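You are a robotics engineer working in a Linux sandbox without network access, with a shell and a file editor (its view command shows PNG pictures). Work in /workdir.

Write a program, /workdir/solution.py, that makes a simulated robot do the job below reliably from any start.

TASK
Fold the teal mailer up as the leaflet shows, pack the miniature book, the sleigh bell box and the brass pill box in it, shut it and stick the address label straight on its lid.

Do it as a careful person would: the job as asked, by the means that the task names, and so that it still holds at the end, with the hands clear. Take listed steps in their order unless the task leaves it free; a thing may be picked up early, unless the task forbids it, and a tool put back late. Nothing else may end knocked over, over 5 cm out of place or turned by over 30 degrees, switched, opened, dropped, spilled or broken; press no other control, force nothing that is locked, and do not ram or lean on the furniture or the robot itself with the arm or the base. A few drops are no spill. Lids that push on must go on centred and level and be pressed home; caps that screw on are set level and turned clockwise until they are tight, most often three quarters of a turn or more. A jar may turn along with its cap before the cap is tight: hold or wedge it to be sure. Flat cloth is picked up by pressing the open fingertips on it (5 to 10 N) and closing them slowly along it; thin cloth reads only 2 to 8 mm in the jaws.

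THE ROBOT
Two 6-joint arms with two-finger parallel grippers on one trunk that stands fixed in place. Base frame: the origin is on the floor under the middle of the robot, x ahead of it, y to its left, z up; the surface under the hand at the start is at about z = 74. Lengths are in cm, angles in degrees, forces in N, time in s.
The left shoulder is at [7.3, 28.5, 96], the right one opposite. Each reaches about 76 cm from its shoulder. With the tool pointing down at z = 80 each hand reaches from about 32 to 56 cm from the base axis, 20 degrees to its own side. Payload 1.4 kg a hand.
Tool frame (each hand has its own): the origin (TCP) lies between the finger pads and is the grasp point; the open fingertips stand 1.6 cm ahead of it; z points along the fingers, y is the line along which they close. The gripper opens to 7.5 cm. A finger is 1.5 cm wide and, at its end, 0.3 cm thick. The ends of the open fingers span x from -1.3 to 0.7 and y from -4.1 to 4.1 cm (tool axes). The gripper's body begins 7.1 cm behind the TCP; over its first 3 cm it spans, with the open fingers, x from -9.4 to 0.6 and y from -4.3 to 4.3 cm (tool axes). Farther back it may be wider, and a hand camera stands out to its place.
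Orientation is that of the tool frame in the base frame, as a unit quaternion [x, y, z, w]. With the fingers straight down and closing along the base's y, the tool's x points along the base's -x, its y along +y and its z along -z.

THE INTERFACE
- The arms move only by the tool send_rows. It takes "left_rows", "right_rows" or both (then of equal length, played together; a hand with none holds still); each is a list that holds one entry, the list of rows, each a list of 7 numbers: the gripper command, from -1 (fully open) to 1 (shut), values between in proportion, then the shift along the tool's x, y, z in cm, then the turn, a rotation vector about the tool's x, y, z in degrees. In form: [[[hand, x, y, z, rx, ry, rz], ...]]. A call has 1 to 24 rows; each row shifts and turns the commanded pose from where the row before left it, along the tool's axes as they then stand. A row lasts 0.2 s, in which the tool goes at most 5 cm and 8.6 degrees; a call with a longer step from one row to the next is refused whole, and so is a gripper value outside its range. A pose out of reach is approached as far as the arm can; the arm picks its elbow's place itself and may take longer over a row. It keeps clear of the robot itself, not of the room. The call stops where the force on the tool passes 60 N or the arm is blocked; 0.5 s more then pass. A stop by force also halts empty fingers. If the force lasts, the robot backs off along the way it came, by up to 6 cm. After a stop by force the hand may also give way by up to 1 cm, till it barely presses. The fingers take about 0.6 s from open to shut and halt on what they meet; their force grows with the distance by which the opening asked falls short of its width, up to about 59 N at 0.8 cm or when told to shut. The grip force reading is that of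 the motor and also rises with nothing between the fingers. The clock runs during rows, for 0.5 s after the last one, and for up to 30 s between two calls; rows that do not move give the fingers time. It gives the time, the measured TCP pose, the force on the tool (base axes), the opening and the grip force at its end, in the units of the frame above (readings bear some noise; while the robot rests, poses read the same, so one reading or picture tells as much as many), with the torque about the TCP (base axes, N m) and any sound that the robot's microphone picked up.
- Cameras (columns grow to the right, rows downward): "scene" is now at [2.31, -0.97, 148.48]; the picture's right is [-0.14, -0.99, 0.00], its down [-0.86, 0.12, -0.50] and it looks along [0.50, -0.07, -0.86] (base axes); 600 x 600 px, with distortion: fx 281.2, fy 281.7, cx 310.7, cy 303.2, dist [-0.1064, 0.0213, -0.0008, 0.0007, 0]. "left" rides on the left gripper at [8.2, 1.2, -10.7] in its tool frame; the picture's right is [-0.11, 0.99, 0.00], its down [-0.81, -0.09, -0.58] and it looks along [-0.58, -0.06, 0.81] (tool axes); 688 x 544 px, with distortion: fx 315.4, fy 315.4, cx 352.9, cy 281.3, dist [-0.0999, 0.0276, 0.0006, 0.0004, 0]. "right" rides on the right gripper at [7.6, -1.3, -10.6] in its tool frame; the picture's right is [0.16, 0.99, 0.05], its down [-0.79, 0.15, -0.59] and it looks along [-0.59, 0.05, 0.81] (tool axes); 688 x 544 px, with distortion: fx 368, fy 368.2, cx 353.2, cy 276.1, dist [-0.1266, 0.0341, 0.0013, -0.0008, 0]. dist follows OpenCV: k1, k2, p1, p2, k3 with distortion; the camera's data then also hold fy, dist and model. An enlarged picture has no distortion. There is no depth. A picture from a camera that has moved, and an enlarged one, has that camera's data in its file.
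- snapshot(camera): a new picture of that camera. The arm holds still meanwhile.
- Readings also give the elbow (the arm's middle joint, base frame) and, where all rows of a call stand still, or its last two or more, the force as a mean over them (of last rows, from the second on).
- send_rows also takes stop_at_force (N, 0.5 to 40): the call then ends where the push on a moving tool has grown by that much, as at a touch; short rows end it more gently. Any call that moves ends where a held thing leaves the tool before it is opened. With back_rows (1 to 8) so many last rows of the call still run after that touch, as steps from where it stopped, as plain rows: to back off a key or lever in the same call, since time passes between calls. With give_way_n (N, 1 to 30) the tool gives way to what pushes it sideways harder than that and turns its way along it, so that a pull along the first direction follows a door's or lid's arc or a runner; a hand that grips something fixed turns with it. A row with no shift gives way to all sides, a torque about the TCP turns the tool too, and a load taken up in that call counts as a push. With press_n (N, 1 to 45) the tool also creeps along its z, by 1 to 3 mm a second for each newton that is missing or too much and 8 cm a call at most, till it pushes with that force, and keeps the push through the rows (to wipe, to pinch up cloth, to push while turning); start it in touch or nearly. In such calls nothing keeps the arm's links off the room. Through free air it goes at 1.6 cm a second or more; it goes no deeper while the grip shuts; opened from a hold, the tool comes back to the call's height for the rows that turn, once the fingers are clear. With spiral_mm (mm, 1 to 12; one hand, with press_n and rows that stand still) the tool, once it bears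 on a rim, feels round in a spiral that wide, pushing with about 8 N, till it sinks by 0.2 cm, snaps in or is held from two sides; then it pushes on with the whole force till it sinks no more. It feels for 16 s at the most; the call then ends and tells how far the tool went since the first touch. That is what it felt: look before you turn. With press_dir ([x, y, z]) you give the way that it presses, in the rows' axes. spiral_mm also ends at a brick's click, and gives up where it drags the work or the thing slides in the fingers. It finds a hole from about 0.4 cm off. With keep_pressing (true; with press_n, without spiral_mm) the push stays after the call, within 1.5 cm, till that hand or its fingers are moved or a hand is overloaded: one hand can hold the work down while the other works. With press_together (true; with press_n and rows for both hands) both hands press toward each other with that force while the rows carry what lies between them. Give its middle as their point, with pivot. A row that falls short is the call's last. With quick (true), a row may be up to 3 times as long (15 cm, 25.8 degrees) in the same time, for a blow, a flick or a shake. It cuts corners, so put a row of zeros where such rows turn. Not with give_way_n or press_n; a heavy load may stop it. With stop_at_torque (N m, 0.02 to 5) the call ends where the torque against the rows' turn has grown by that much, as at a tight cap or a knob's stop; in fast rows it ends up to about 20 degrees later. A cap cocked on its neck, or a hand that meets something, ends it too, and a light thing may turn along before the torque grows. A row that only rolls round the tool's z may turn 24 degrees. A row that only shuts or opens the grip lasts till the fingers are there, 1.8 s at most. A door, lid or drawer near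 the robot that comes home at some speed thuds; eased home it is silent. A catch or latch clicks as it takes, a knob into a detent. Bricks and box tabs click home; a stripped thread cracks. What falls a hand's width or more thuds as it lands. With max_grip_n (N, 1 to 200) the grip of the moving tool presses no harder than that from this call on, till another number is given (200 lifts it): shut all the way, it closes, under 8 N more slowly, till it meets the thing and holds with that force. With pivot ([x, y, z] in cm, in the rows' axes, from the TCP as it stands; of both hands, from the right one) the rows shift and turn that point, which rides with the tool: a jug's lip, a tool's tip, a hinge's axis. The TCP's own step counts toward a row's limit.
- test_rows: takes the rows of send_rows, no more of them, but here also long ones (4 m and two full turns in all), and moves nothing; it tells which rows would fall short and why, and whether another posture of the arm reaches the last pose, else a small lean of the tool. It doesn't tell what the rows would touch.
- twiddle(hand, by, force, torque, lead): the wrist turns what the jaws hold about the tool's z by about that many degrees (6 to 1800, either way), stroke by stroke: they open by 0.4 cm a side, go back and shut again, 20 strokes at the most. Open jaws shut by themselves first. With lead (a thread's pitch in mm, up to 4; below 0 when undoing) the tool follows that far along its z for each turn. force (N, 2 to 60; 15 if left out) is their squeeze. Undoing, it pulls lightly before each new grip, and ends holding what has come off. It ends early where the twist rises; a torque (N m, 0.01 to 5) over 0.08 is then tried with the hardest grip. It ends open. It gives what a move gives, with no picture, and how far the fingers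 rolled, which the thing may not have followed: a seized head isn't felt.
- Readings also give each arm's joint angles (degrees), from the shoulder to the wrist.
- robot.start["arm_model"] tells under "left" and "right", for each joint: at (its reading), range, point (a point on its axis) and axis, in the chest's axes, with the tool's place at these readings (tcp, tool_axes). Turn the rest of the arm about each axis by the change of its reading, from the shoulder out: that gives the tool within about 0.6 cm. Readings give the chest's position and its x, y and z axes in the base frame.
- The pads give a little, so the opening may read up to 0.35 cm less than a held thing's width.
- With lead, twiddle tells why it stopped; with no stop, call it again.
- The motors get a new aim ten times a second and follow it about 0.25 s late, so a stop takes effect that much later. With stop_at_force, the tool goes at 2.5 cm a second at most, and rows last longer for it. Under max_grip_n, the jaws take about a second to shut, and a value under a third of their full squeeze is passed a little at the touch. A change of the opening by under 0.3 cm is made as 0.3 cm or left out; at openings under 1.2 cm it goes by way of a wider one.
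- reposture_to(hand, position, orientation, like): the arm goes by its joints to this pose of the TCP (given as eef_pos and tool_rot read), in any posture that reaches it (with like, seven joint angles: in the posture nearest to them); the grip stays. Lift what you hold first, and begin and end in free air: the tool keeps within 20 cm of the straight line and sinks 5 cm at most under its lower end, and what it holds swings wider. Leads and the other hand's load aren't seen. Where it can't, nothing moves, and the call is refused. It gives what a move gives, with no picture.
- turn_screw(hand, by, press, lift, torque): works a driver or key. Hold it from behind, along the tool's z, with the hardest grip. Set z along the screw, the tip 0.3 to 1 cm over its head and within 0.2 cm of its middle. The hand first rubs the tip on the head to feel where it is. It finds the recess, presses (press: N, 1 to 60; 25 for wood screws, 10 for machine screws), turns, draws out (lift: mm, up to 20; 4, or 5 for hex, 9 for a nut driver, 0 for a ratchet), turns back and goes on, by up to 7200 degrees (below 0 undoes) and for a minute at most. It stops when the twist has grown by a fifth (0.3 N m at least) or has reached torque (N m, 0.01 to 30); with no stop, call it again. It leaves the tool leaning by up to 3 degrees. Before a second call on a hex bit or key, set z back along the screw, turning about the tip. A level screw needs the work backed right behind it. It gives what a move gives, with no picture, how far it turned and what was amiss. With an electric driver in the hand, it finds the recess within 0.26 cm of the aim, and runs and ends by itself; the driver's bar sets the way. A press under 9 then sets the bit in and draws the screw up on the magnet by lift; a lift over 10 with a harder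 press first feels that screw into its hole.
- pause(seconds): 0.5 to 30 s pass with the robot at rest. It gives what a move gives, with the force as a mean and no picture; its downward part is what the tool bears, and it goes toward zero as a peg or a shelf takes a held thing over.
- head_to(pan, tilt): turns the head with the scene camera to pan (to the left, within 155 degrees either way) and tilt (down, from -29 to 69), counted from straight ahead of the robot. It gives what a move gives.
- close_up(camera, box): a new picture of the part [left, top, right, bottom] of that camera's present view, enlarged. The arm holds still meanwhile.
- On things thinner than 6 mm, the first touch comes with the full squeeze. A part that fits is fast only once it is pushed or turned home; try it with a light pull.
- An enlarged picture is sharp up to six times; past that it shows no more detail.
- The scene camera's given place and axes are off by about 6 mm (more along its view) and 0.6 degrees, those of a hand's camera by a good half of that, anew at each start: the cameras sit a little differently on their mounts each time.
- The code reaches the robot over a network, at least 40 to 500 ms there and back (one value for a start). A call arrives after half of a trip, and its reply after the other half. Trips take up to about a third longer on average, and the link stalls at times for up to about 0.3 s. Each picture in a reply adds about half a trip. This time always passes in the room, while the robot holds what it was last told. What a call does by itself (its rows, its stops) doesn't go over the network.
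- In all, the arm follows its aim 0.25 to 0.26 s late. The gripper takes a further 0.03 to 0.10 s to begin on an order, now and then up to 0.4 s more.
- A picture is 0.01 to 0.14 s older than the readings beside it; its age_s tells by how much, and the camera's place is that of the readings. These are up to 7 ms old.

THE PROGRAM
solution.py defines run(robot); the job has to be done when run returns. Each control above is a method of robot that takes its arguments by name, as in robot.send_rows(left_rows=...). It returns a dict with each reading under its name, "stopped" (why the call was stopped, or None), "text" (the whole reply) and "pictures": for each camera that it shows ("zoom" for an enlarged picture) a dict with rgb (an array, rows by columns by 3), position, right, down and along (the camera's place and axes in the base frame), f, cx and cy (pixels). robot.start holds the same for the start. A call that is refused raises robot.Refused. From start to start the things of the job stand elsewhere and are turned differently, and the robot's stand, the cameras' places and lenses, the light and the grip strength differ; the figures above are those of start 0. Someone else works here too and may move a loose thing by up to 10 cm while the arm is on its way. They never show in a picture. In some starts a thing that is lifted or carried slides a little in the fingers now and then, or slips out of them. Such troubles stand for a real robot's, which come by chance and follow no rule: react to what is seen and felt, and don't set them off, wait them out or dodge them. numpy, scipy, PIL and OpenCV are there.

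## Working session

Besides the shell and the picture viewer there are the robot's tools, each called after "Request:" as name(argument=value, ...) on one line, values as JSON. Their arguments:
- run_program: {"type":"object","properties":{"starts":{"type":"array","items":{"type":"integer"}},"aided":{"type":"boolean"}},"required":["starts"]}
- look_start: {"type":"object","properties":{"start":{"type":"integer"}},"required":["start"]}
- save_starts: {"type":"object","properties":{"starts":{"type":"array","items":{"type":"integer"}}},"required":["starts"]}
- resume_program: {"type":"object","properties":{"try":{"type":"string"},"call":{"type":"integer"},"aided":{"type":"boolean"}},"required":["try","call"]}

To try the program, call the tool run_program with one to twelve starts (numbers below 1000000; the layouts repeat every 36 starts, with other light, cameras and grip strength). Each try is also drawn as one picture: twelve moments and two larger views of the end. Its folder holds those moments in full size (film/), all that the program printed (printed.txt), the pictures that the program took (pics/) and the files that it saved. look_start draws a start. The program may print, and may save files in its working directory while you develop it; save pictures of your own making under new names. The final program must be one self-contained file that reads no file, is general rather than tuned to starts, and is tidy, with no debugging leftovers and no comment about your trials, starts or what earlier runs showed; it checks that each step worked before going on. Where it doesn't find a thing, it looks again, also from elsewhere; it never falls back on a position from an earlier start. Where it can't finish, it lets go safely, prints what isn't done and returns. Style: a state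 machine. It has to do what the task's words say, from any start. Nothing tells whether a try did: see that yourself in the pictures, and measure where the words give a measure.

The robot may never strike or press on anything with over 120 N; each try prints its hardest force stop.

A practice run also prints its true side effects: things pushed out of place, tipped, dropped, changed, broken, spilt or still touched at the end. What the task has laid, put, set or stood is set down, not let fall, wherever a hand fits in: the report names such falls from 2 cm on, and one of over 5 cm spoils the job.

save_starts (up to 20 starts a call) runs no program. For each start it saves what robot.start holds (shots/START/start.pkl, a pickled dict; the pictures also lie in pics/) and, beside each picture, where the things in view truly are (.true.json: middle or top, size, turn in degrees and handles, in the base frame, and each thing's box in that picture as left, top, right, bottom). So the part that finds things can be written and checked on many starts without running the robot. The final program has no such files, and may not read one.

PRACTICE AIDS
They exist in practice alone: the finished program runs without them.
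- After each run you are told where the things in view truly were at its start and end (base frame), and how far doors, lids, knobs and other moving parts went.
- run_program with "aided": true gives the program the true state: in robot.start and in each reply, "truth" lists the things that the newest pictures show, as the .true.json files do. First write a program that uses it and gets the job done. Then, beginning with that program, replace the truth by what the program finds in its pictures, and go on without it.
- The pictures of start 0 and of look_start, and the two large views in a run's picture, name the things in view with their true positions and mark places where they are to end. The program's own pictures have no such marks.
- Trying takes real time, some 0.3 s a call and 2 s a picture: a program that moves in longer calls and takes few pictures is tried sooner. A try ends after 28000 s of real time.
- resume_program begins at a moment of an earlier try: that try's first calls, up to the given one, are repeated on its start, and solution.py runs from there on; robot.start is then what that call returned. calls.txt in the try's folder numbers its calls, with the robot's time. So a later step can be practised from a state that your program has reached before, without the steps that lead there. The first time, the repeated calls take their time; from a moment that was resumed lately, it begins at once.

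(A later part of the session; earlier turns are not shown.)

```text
truly, at the start (base frame, cm): teal mailer middle [44.9, 12.5, 73.2], turned -109.0 degrees; miniature book middle [44.8, -23.9, 74.5], turned -48.0 degrees; teal mailer inside top [45.3, 12.3, 73.4], turned -109.0 degrees; sleigh bell box middle [53.8, -33.9, 74.7], turned -151.0 degrees; brass pill box middle [49.4, -28.3, 74.5], turned -166.0 degrees; address label middle [43.8, 49.6, 80.6], turned -99.0 degrees; teal mailer right inner wall middle [38.5, -6.4, 73.2], turned to 0.0 degrees (shut 90.0, open 0.0); teal mailer front wall middle [36.4, 15.4, 73.2], turned to 0.0 degrees (shut 90.0, open 0.0); teal mailer right wall top middle [39.6, -3.1, 73.2], turned to 0.0 degrees (shut 90.0, open 0.0); teal mailer right front ear middle [32.6, 3.9, 73.2], turned to -0.0 degrees (shut 90.0, open 0.0); teal mailer right outer wall middle [40.7, 0.2, 73.2], turned to -0.0 degrees (shut 90.0, open 0.0); teal mailer left front ear middle [40.4, 26.8, 73.2], turned to -0.0 degrees (shut 90.0, open 0.0); teal mailer right back ear middle [49.4, -1.9, 73.2], turned to 0.0 degrees (shut 90.0, open 0.0); order tray middle [50.0, -27.8, 73.7], turned 41.0 degrees; teal mailer left outer wall middle [49.1, 24.8, 73.2], turned to -0.0 degrees (shut 90.0, open 0.0); teal mailer back wall middle [53.5, 9.5, 73.2], turned to -0.0 degrees (shut 90.0, open 0.0)
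truly, at the end (base frame, cm): teal mailer middle [41.8, 6.1, 73.2], turned -89.0 degrees; address label middle [42.1, 6.5, 79.5], turned -88.0 degrees; label feeder middle [47.4, 49.0, 76.8], turned -99.0 degrees; order tray middle [50.0, -27.9, 73.7], turned 41.0 degrees; mailing carton front flap middle [63.9, 50.8, 82.8], turned to 6.0 degrees (shut -90.0, open 60.0); teal mailer left wall top middle [41.7, 15.7, 79.5], turned to 89.7 degrees (shut 90.0, open 0.0); teal mailer left front ear middle [38.4, 15.6, 76.2], turned to 90.0 degrees (shut 90.0, open 0.0); teal mailer left outer wall middle [41.7, 16.0, 76.4], turned to 89.6 degrees (shut 90.0, open 0.0); teal mailer left inner wall middle [41.7, 15.3, 76.4], turned to 89.6 degrees (shut 90.0, open 0.0); teal mailer left lid wing middle [41.8, 14.8, 76.9], turned to 92.3 degrees (shut 90.0, open 0.0)
truly, parts that move: teal mailer right inner wall turns from 90 (shut) to 0 (open) degrees: 0 at the start, 0 to 114.7 on the way, 94.6 at the end; teal mailer front wall turns from 90 (shut) to 0 (open) degrees: 0 at the start, 0 to 136.1 on the way, 89.6 at the end; teal mailer right wall top turns from 90 (shut) to 0 (open) degrees: 0 at the start, 0 to 85.8 on the way, 84.8 at the end; teal mailer right front ear turns from 90 (shut) to 0 (open) degrees: -0 at the start, -3.2 to 158.9 on the way, 89.5 at the end; teal mailer right outer wall turns from 90 (shut) to 0 (open) degrees: -0 at the start, -0.5 to 90.4 on the way, 89.6 at the end; teal mailer left front ear turns from 90 (shut) to 0 (open) degrees: -0 at the start, -3.2 to 168.4 on the way, 90 at the end; teal mailer right back ear turns from 90 (shut) to 0 (open) degrees: 0 at the start, -3.9 to 155.5 on the way, 89.5 at the end; teal mailer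 left outer wall turns from 90 (shut) to 0 (open) degrees: -0 at the start, -3.8 to 90.6 on the way, 89.6 at the end
The check failed after trying to set the left ears again

start 379: the program ran to its end; ended at 1454 s after 655 calls; force stops 0; side effects: none; picture: runs/138_start379/film.png
truly, at the start (base frame, cm): teal mailer middle [45.7, 5.7, 74.5], turned -163.0 degrees; miniature book middle [33.5, -43.3, 75.7], turned -96.0 degrees; teal mailer inside top [45.9, 5.3, 74.6], turned -163.0 degrees; sleigh bell box middle [34.0, -29.7, 75.9], turned -37.0 degrees; brass pill box middle [33.0, -37.2, 75.8], turned 171.0 degrees; address label middle [47.6, 36.2, 81.8], turned -121.0 degrees; teal mailer right front ear middle [31.5, 10.6, 74.5], turned to -0.0 degrees (shut 90.0, open 0.0); teal mailer right outer wall middle [33.3, 1.8, 74.5], turned to -0.0 degrees (shut 90.0, open 0.0); teal mailer right wall top middle [30.0, 0.8, 74.5], turned to -0.0 degrees (shut 90.0, open 0.0); teal mailer right inner wall middle [26.7, -0.2, 74.5], turned to -0.0 degrees (shut 90.0, open 0.0); teal mailer front wall middle [43.1, 14.3, 74.5], turned to 0.0 degrees (shut 90.0, open 0.0); teal mailer right back ear middle [36.8, -6.4, 74.5], turned to 0.0 degrees (shut 90.0, open 0.0); teal mailer back wall middle [48.4, -3.0, 74.5], turned to -0.0 degrees (shut 90.0, open 0.0); teal mailer right lid wing middle [40.6, -14.8, 74.5], turned to 0.0 degrees (shut 90.0, open 0.0); teal mailer left front ear middle [54.7, 17.8, 74.5], turned to -0.0 degrees (shut 90.0, open 0.0); order tray middle [33.8, -37.3, 74.9], turned -2.0 degrees
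truly, at the end (base frame, cm): teal mailer middle [43.2, 5.9, 74.5], turned -101.0 degrees; address label middle [43.6, 6.2, 80.7], turned -101.0 degrees; order tray middle [33.8, -37.3, 74.9], turned -2.0 degrees; label feeder middle [50.8, 34.3, 78.1], turned -121.0 degrees; teal mailer left wall top middle [45.1, 15.2, 80.8], turned to 90.4 degrees (shut 90.0, open 0.0); teal mailer left front ear middle [41.8, 15.9, 77.5], turned to 89.7 degrees (shut 90.0, open 0.0); teal mailer left outer wall middle [45.1, 15.6, 77.6], turned to 89.6 degrees (shut 90.0, open 0.0); teal mailer left inner wall middle [45.0, 14.9, 77.7], turned to 89.0 degrees (shut 90.0, open 0.0); teal mailer left lid wing middle [45.0, 14.3, 78.2], turned to 93.3 degrees (shut 90.0, open 0.0)
truly, parts that move: teal mailer right front ear turns from 90 (shut) to 0 (open) degrees: -0 at the start, -1.6 to 162.9 on the way, 89.8 at the end; teal mailer right outer wall turns from 90 (shut) to 0 (open) degrees: -0 at the start, -0.4 to 90.6 on the way, 89.6 at the end; teal mailer right wall top turns from 90 (shut) to 0 (open) degrees: -0 at the start, -0 to 98.3 on the way, 89.6 at the end; teal mailer right inner wall turns from 90 (shut) to 0 (open) degrees: -0 at the start, -0 to 105 on the way, 89.7 at the end; teal mailer front wall turns from 90 (shut) to 0 (open) degrees: 0 at the start, 0 to 135.1 on the way, 89.4 at the end; teal mailer right back ear turns from 90 (shut) to 0 (open) degrees: 0 at the start, -1.4 to 157 on the way, 89.5 at the end; teal mailer back wall turns from 90 (shut) to 0 (open) degrees: -0 at the start, -0 to 91.2 on the way, 90.9 at the end; teal mailer right lid wing turns from 90 (shut) to 0 (open) degrees: 0 at the start, -25.2 to 166.3 on the way, 95.5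 at the end
Trouble trying to pack the pill box: the pill box is not in the fingers

start 380: the program ran to its end; ended at 1363 s after 653 calls; force stops 0; side effects: none; picture: runs/138_start380/film.png
truly, at the start (base frame, cm): teal mailer middle [45.1, -0.3, 74.3], turned -69.0 degrees; miniature book middle [41.9, -32.5, 75.7], turned -178.0 degrees; teal mailer inside top [45.5, -0.2, 74.5], turned -69.0 degrees; sleigh bell box middle [57.2, -36.9, 75.9], turned 88.0 degrees; brass pill box middle [49.4, -32.5, 75.6], turned 61.0 degrees; address label middle [35.0, 37.6, 81.7], turned -113.0 degrees; teal mailer left front ear middle [32.5, 7.9, 74.3], turned to -0.0 degrees (shut 90.0, open 0.0); teal mailer right front ear middle [41.1, -14.8, 74.3], turned to -0.0 degrees (shut 90.0, open 0.0); order tray middle [49.2, -34.7, 74.8], turned -92.0 degrees; teal mailer left outer wall middle [40.6, 11.8, 74.3], turned to -0.0 degrees (shut 90.0, open 0.0); teal mailer left wall top middle [39.4, 15.1, 74.3], turned to 0.0 degrees (shut 90.0, open 0.0); teal mailer left inner wall middle [38.2, 18.3, 74.3], turned to 0.0 degrees (shut 90.0, open 0.0); teal mailer front wall middle [36.7, -3.5, 74.3], turned to 0.0 degrees (shut 90.0, open 0.0); teal mailer right inner wall middle [52.1, -19.0, 74.3], turned to 0.0 degrees (shut 90.0, open 0.0); teal mailer right wall top middle [50.9, -15.8, 74.3], turned to 0.0 degrees (shut 90.0, open 0.0); teal mailer right outer wall middle [49.7, -12.5, 74.3], turned to -0.0 degrees (shut 90.0, open 0.0)
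truly, at the end (base frame, cm): teal mailer middle [43.4, 5.5, 74.3], turned -99.0 degrees; address label middle [43.3, 6.1, 80.5], turned -99.0 degrees; label feeder middle [38.4, 36.1, 77.9], turned -113.0 degrees; order tray middle [49.1, -34.7, 74.8], turned -92.0 degrees; mailing carton left flap middle [61.1, 37.9, 83.5], turned to 7.0 degrees (shut -90.0, open 60.0); mailing carton front flap middle [57.8, 27.6, 83.9], turned to 6.0 degrees (shut -90.0, open 60.0); teal mailer left wall top middle [44.8, 14.9, 80.6], turned to 84.4 degrees (shut 90.0, open 0.0); teal mailer left front ear middle [41.6, 15.4, 77.4], turned to 89.8 degrees (shut 90.0, open 0.0); teal mailer left outer wall middle [44.9, 15.2, 77.5], turned to 89.6 degrees (shut 90.0, open 0.0); teal mailer left inner wall middle [44.8, 14.5, 77.6], turned to 95.0 degrees (shut 90.0, open 0.0); teal mailer left lid wing middle [44.8, 14.0, 78.0], turned to 90.8 degrees (shut 90.0, open 0.0)
truly, parts that move: teal mailer left front ear turns from 90 (shut) to 0 (open) degrees: -0 at the start, -3.7 to 163.7 on the way, 89.8 at the end; teal mailer right front ear turns from 90 (shut) to 0 (open) degrees: -0 at the start, -3.7 to 165.1 on the way, 89.9 at the end; teal mailer left outer wall turns from 90 (shut) to 0 (open) degrees: -0 at the start, -9.1 to 90.6 on the way, 89.6 at the end; teal mailer left wall top turns from 90 (shut) to 0 (open) degrees: 0 at the start, -0.3 to 92.7 on the way, 84.4 at the end; teal mailer left inner wall turns from 90 (shut) to 0 (open) degrees: 0 at the start, 0 to 107.3 on the way, 95 at the end; teal mailer front wall turns from 90 (shut) to 0 (open) degrees: 0 at the start, 0 to 136.4 on the way, 89.4 at the end; teal mailer right inner wall turns from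 90 (shut) to 0 (open) degrees: 0 at the start, 0 to 110.8 on the way, 90.6 at the end; teal mailer right wall top turns from 90 (shut) to 0 (open) degrees: 0 at the start, 0 to 90 on the way, 88.7 at the end

start 381: the program ran to its end; ended at 1476 s after 631 calls; force stops 0; side effects: none; picture: runs/138_start381/film.png
truly, at the start (base frame, cm): teal mailer middle [48.6, -0.7, 73.3], turned -158.0 degrees; miniature book middle [34.3, -30.8, 74.6], turned 71.0 degrees; teal mailer inside top [48.8, -1.1, 73.4], turned -158.0 degrees; sleigh bell box middle [32.4, -44.3, 74.7], turned -8.0 degrees; brass pill box middle [33.1, -37.5, 74.6], turned -65.0 degrees; address label middle [45.2, 32.2, 80.6], turned -58.0 degrees; label feeder middle [48.3, 34.2, 76.9], turned -58.0 degrees; order tray middle [35.2, -37.1, 73.8], turned -12.0 degrees; teal mailer right lid wing middle [45.0, -21.5, 73.3], turned to 0.0 degrees (shut 90.0, open 0.0); teal mailer right back ear middle [40.7, -13.5, 73.3], turned to 0.0 degrees (shut 90.0, open 0.0); teal mailer right inner wall middle [30.1, -8.1, 73.3], turned to 0.0 degrees (shut 90.0, open 0.0); teal mailer right wall top middle [33.3, -6.8, 73.3], turned to 0.0 degrees (shut 90.0, open 0.0); mailing carton front flap middle [68.5, 34.9, 82.9], turned to 6.0 degrees (shut -90.0, open 60.0); teal mailer right outer wall middle [36.6, -5.5, 73.3], turned to -0.0 degrees (shut 90.0, open 0.0); teal mailer lid middle [55.3, -17.4, 73.3], turned to -0.0 degrees (shut 90.0, open 0.0); teal mailer back wall middle [52.0, -9.1, 73.3], turned to -0.0 degrees (shut 90.0, open 0.0)
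truly, at the end (base frame, cm): teal mailer middle [42.4, 6.5, 73.3], turned -90.0 degrees; address label middle [42.6, 6.3, 79.6], turned -90.0 degrees; order tray middle [35.5, -37.1, 73.8], turned -12.0 degrees; label feeder middle [48.3, 34.2, 76.9], turned -58.0 degrees; teal mailer left wall top middle [42.5, 16.0, 79.6], turned to 88.0 degrees (shut 90.0, open 0.0); teal mailer left front ear middle [39.2, 16.0, 76.3], turned to 89.7 degrees (shut 90.0, open 0.0); teal mailer left outer wall middle [42.5, 16.3, 76.5], turned to 89.6 degrees (shut 90.0, open 0.0); teal mailer left inner wall middle [42.5, 15.6, 76.5], turned to 91.4 degrees (shut 90.0, open 0.0); teal mailer left lid wing middle [42.5, 15.1, 77.0], turned to 92.0 degrees (shut 90.0, open 0.0)
truly, parts that move: teal mailer right lid wing turns from 90 (shut) to 0 (open) degrees: 0 at the start, -20.9 to 163 on the way, 93.1 at the end; teal mailer right back ear turns from 90 (shut) to 0 (open) degrees: 0 at the start, -5.1 to 161.5 on the way, 89.5 at the end; teal mailer right inner wall turns from 90 (shut) to 0 (open) degrees: 0 at the start, 0 to 111.5 on the way, 91.8 at the end; teal mailer right wall top turns from 90 (shut) to 0 (open) degrees: 0 at the start, 0 to 88.5 on the way, 87.5 at the end; mailing carton front flap turns from -90 (shut) to 60 (open) degrees: 6 at the start, 6 to 6 on the way, 6 at the end; teal mailer right outer wall turns from 90 (shut) to 0 (open) degrees: -0 at the start, -0.1 to 90.7 on the way, 89.6 at the end; teal mailer lid turns from 90 (shut) to 0 (open) degrees: -0 at the start, -6.9 to 91.5 on the way, 91.5 at the end; teal mailer back wall turns from 90 (shut) to 0 (open) degrees: -0 at the start, -0 to 91.2 on the way, 90.8 at the end

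start 382: the program ran to its end; ended at 1327 s after 637 calls; force stops 0; side effects: none; picture: runs/138_start382/film.png
truly, at the start (base frame, cm): teal mailer middle [42.6, 4.6, 73.3], turned -129.0 degrees; teal mailer inside top [42.9, 4.4, 73.5], turned -129.0 degrees; sleigh bell box middle [45.6, -35.9, 74.7], turned -125.0 degrees; brass pill box middle [52.1, -36.8, 74.7], turned 176.0 degrees; address label middle [37.5, 41.3, 80.7], turned -112.0 degrees; label feeder middle [40.9, 39.9, 76.9], turned -112.0 degrees; teal mailer right inner wall middle [29.9, -10.8, 73.3], turned to 0.0 degrees (shut 90.0, open 0.0); teal mailer right back ear middle [41.8, -10.4, 73.3], turned to 0.0 degrees (shut 90.0, open 0.0); teal mailer right wall top middle [32.1, -8.1, 73.3], turned to -0.0 degrees (shut 90.0, open 0.0); teal mailer right outer wall middle [34.3, -5.4, 73.3], turned to -0.0 degrees (shut 90.0, open 0.0); mailing carton back flap middle [57.4, 40.0, 82.9], turned to 4.0 degrees (shut -90.0, open 60.0); teal mailer right lid wing middle [49.5, -15.3, 73.3], turned to 0.0 degrees (shut 90.0, open 0.0); teal mailer right front ear middle [28.0, 0.9, 73.3], turned to -0.0 degrees (shut 90.0, open 0.0); teal mailer back wall middle [49.6, -1.1, 73.3], turned to -0.0 degrees (shut 90.0, open 0.0); order tray middle [52.6, -35.0, 73.7], turned 98.0 degrees; mailing carton right flap middle [65.6, 46.8, 82.5], turned to 5.0 degrees (shut -90.0, open 60.0)
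truly, at the end (base frame, cm): teal mailer middle [43.0, 6.3, 73.3], turned -94.0 degrees; address label middle [43.3, 6.6, 79.6], turned -94.0 degrees; label feeder middle [40.9, 39.9, 76.9], turned -112.0 degrees; mailing carton back flap middle [57.4, 40.0, 82.9], turned to 4.0 degrees (shut -90.0, open 60.0); order tray middle [52.8, -34.9, 73.8], turned 97.0 degrees; teal mailer left wall top middle [43.7, 15.8, 79.6], turned to 89.4 degrees (shut 90.0, open 0.0); mailing carton right flap middle [65.6, 46.8, 82.5], turned to 5.0 degrees (shut -90.0, open 60.0); teal mailer left front ear middle [40.4, 16.1, 76.4], turned to 89.7 degrees (shut 90.0, open 0.0); mailing carton left flap middle [61.7, 30.2, 82.5], turned to 7.0 degrees (shut -90.0, open 60.0); teal mailer left outer wall middle [43.7, 16.2, 76.5], turned to 89.6 degrees (shut 90.0, open 0.0); teal mailer left inner wall middle [43.7, 15.5, 76.5], turned to 89.9 degrees (shut 90.0, open 0.0); teal mailer left lid wing middle [43.7, 14.9, 77.1], turned to 92.1 degrees (shut 90.0, open 0.0)
truly, parts that move: teal mailer right inner wall turns from 90 (shut) to 0 (open) degrees: 0 at the start, 0 to 103.4 on the way, 89 at the end; teal mailer right back ear turns from 90 (shut) to 0 (open) degrees: 0 at the start, -0.9 to 151.8 on the way, 89.5 at the end; teal mailer right wall top turns from 90 (shut) to 0 (open) degrees: -0 at the start, -0 to 98 on the way, 90.4 at the end; teal mailer right outer wall turns from 90 (shut) to 0 (open) degrees: -0 at the start, -0.5 to 90.6 on the way, 89.6 at the end; mailing carton back flap turns from -90 (shut) to 60 (open) degrees: 4 at the start, 4 to 4 on the way, 4 at the end; teal mailer right lid wing turns from 90 (shut) to 0 (open) degrees: 0 at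 the start, -25.4 to 167.9 on the way, 95.9 at the end; teal mailer right front ear turns from 90 (shut) to 0 (open) degrees: -0 at the start, -2.7 to 163.1 on the way, 89.7 at the end; teal mailer back wall turns from 90 (shut) to 0 (open) degrees: -0 at the start, -0 to 91.2 on the way, 90.8 at the end

start 383: the program ran to its end; ended at 1328 s after 643 calls; force stops 0; side effects: none; picture: runs/138_start383/film.png
truly, at the start (base frame, cm): teal mailer middle [37.4, 14.6, 74.3], turned -42.0 degrees; miniature book middle [57.3, -23.2, 75.6], turned -175.0 degrees; teal mailer inside top [37.7, 14.9, 74.5], turned -42.0 degrees; sleigh bell box middle [44.3, -21.9, 75.8], turned -103.0 degrees; brass pill box middle [50.9, -20.6, 75.6], turned -3.0 degrees; address label middle [25.6, 51.1, 81.7], turned -83.0 degrees; teal mailer left outer wall middle [27.7, 23.4, 74.3], turned to -0.0 degrees (shut 90.0, open 0.0); teal mailer back wall middle [43.5, 21.4, 74.3], turned to -0.0 degrees (shut 90.0, open 0.0); teal mailer left back ear middle [34.4, 29.4, 74.3], turned to 0.0 degrees (shut 90.0, open 0.0); teal mailer left wall top middle [25.2, 25.7, 74.3], turned to 0.0 degrees (shut 90.0, open 0.0); teal mailer front wall middle [31.3, 7.9, 74.3], turned to 0.0 degrees (shut 90.0, open 0.0); teal mailer left front ear middle [22.4, 16.1, 74.3], turned to -0.0 degrees (shut 90.0, open 0.0); teal mailer left inner wall middle [22.6, 28.0, 74.3], turned to 0.0 degrees (shut 90.0, open 0.0); teal mailer left lid wing middle [41.3, 35.4, 74.3], turned to 0.0 degrees (shut 90.0, open 0.0); teal mailer lid middle [49.4, 27.9, 74.3], turned to -0.0 degrees (shut 90.0, open 0.0); teal mailer right outer wall middle [47.0, 5.9, 74.3],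 turned to -0.0 degrees (shut 90.0, open 0.0)
truly, at the end (base frame, cm): teal mailer middle [42.1, 5.9, 74.3], turned -84.0 degrees; address label middle [42.5, 6.4, 80.6], turned -84.0 degrees; label feeder middle [29.4, 51.8, 77.9], turned -85.0 degrees; mailing carton back flap middle [49.8, 54.3, 83.9], turned to 4.0 degrees (shut -90.0, open 60.0); mailing carton left flap middle [55.3, 45.1, 83.5], turned to 7.0 degrees (shut -90.0, open 60.0); mailing carton right flap middle [57.1, 62.0, 83.5], turned to 5.0 degrees (shut -90.0, open 60.0); mailing carton middle [56.2, 53.6, 77.3], turned 84.0 degrees; mailing carton front flap middle [62.7, 52.9, 83.9], turned to 6.0 degrees (shut -90.0, open 60.0); teal mailer left wall top middle [41.1, 15.4, 80.6], turned to 89.3 degrees (shut 90.0, open 0.0); teal mailer left front ear middle [37.9, 15.0, 77.4], turned to 89.9 degrees (shut 90.0, open 0.0); teal mailer left outer wall middle [41.1, 15.7, 77.5], turned to 89.6 degrees (shut 90.0, open 0.0); teal mailer left inner wall middle [41.2, 15.0, 77.5], turned to 90.0 degrees (shut 90.0, open 0.0); teal mailer left lid wing middle [41.3, 14.5, 78.1], turned to 92.5 degrees (shut 90.0, open 0.0); order tray middle [51.0, -22.4, 74.8], turned 72.0 degrees
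truly, parts that move: teal mailer left outer wall turns from 90 (shut) to 0 (open) degrees: -0 at the start, -2 to 90.5 on the way, 89.6 at the end; teal mailer back wall turns from 90 (shut) to 0 (open) degrees: -0 at the start, -0 to 91.1 on the way, 90.8 at the end; teal mailer left back ear turns from 90 (shut) to 0 (open) degrees: 0 at the start, -4.5 to 162.1 on the way, 89.5 at the end; teal mailer left wall top turns from 90 (shut) to 0 (open) degrees: 0 at the start, 0 to 90.1 on the way, 89.3 at the end; teal mailer front wall turns from 90 (shut) to 0 (open) degrees: 0 at the start, 0 to 135.9 on the way, 89.4 at the end; teal mailer left front ear turns from 90 (shut) to 0 (open) degrees: -0 at the start, -2.9 to 163.6 on the way, 89.9 at the end; teal mailer left inner wall turns from 90 (shut) to 0 (open) degrees: 0 at the start, 0 to 110.5 on the way, 90 at the end; teal mailer left lid wing turns from 90 (shut) to 0 (open) degrees: 0 at the start, 0 to 162.7 on the way, 92.5 at the end
```

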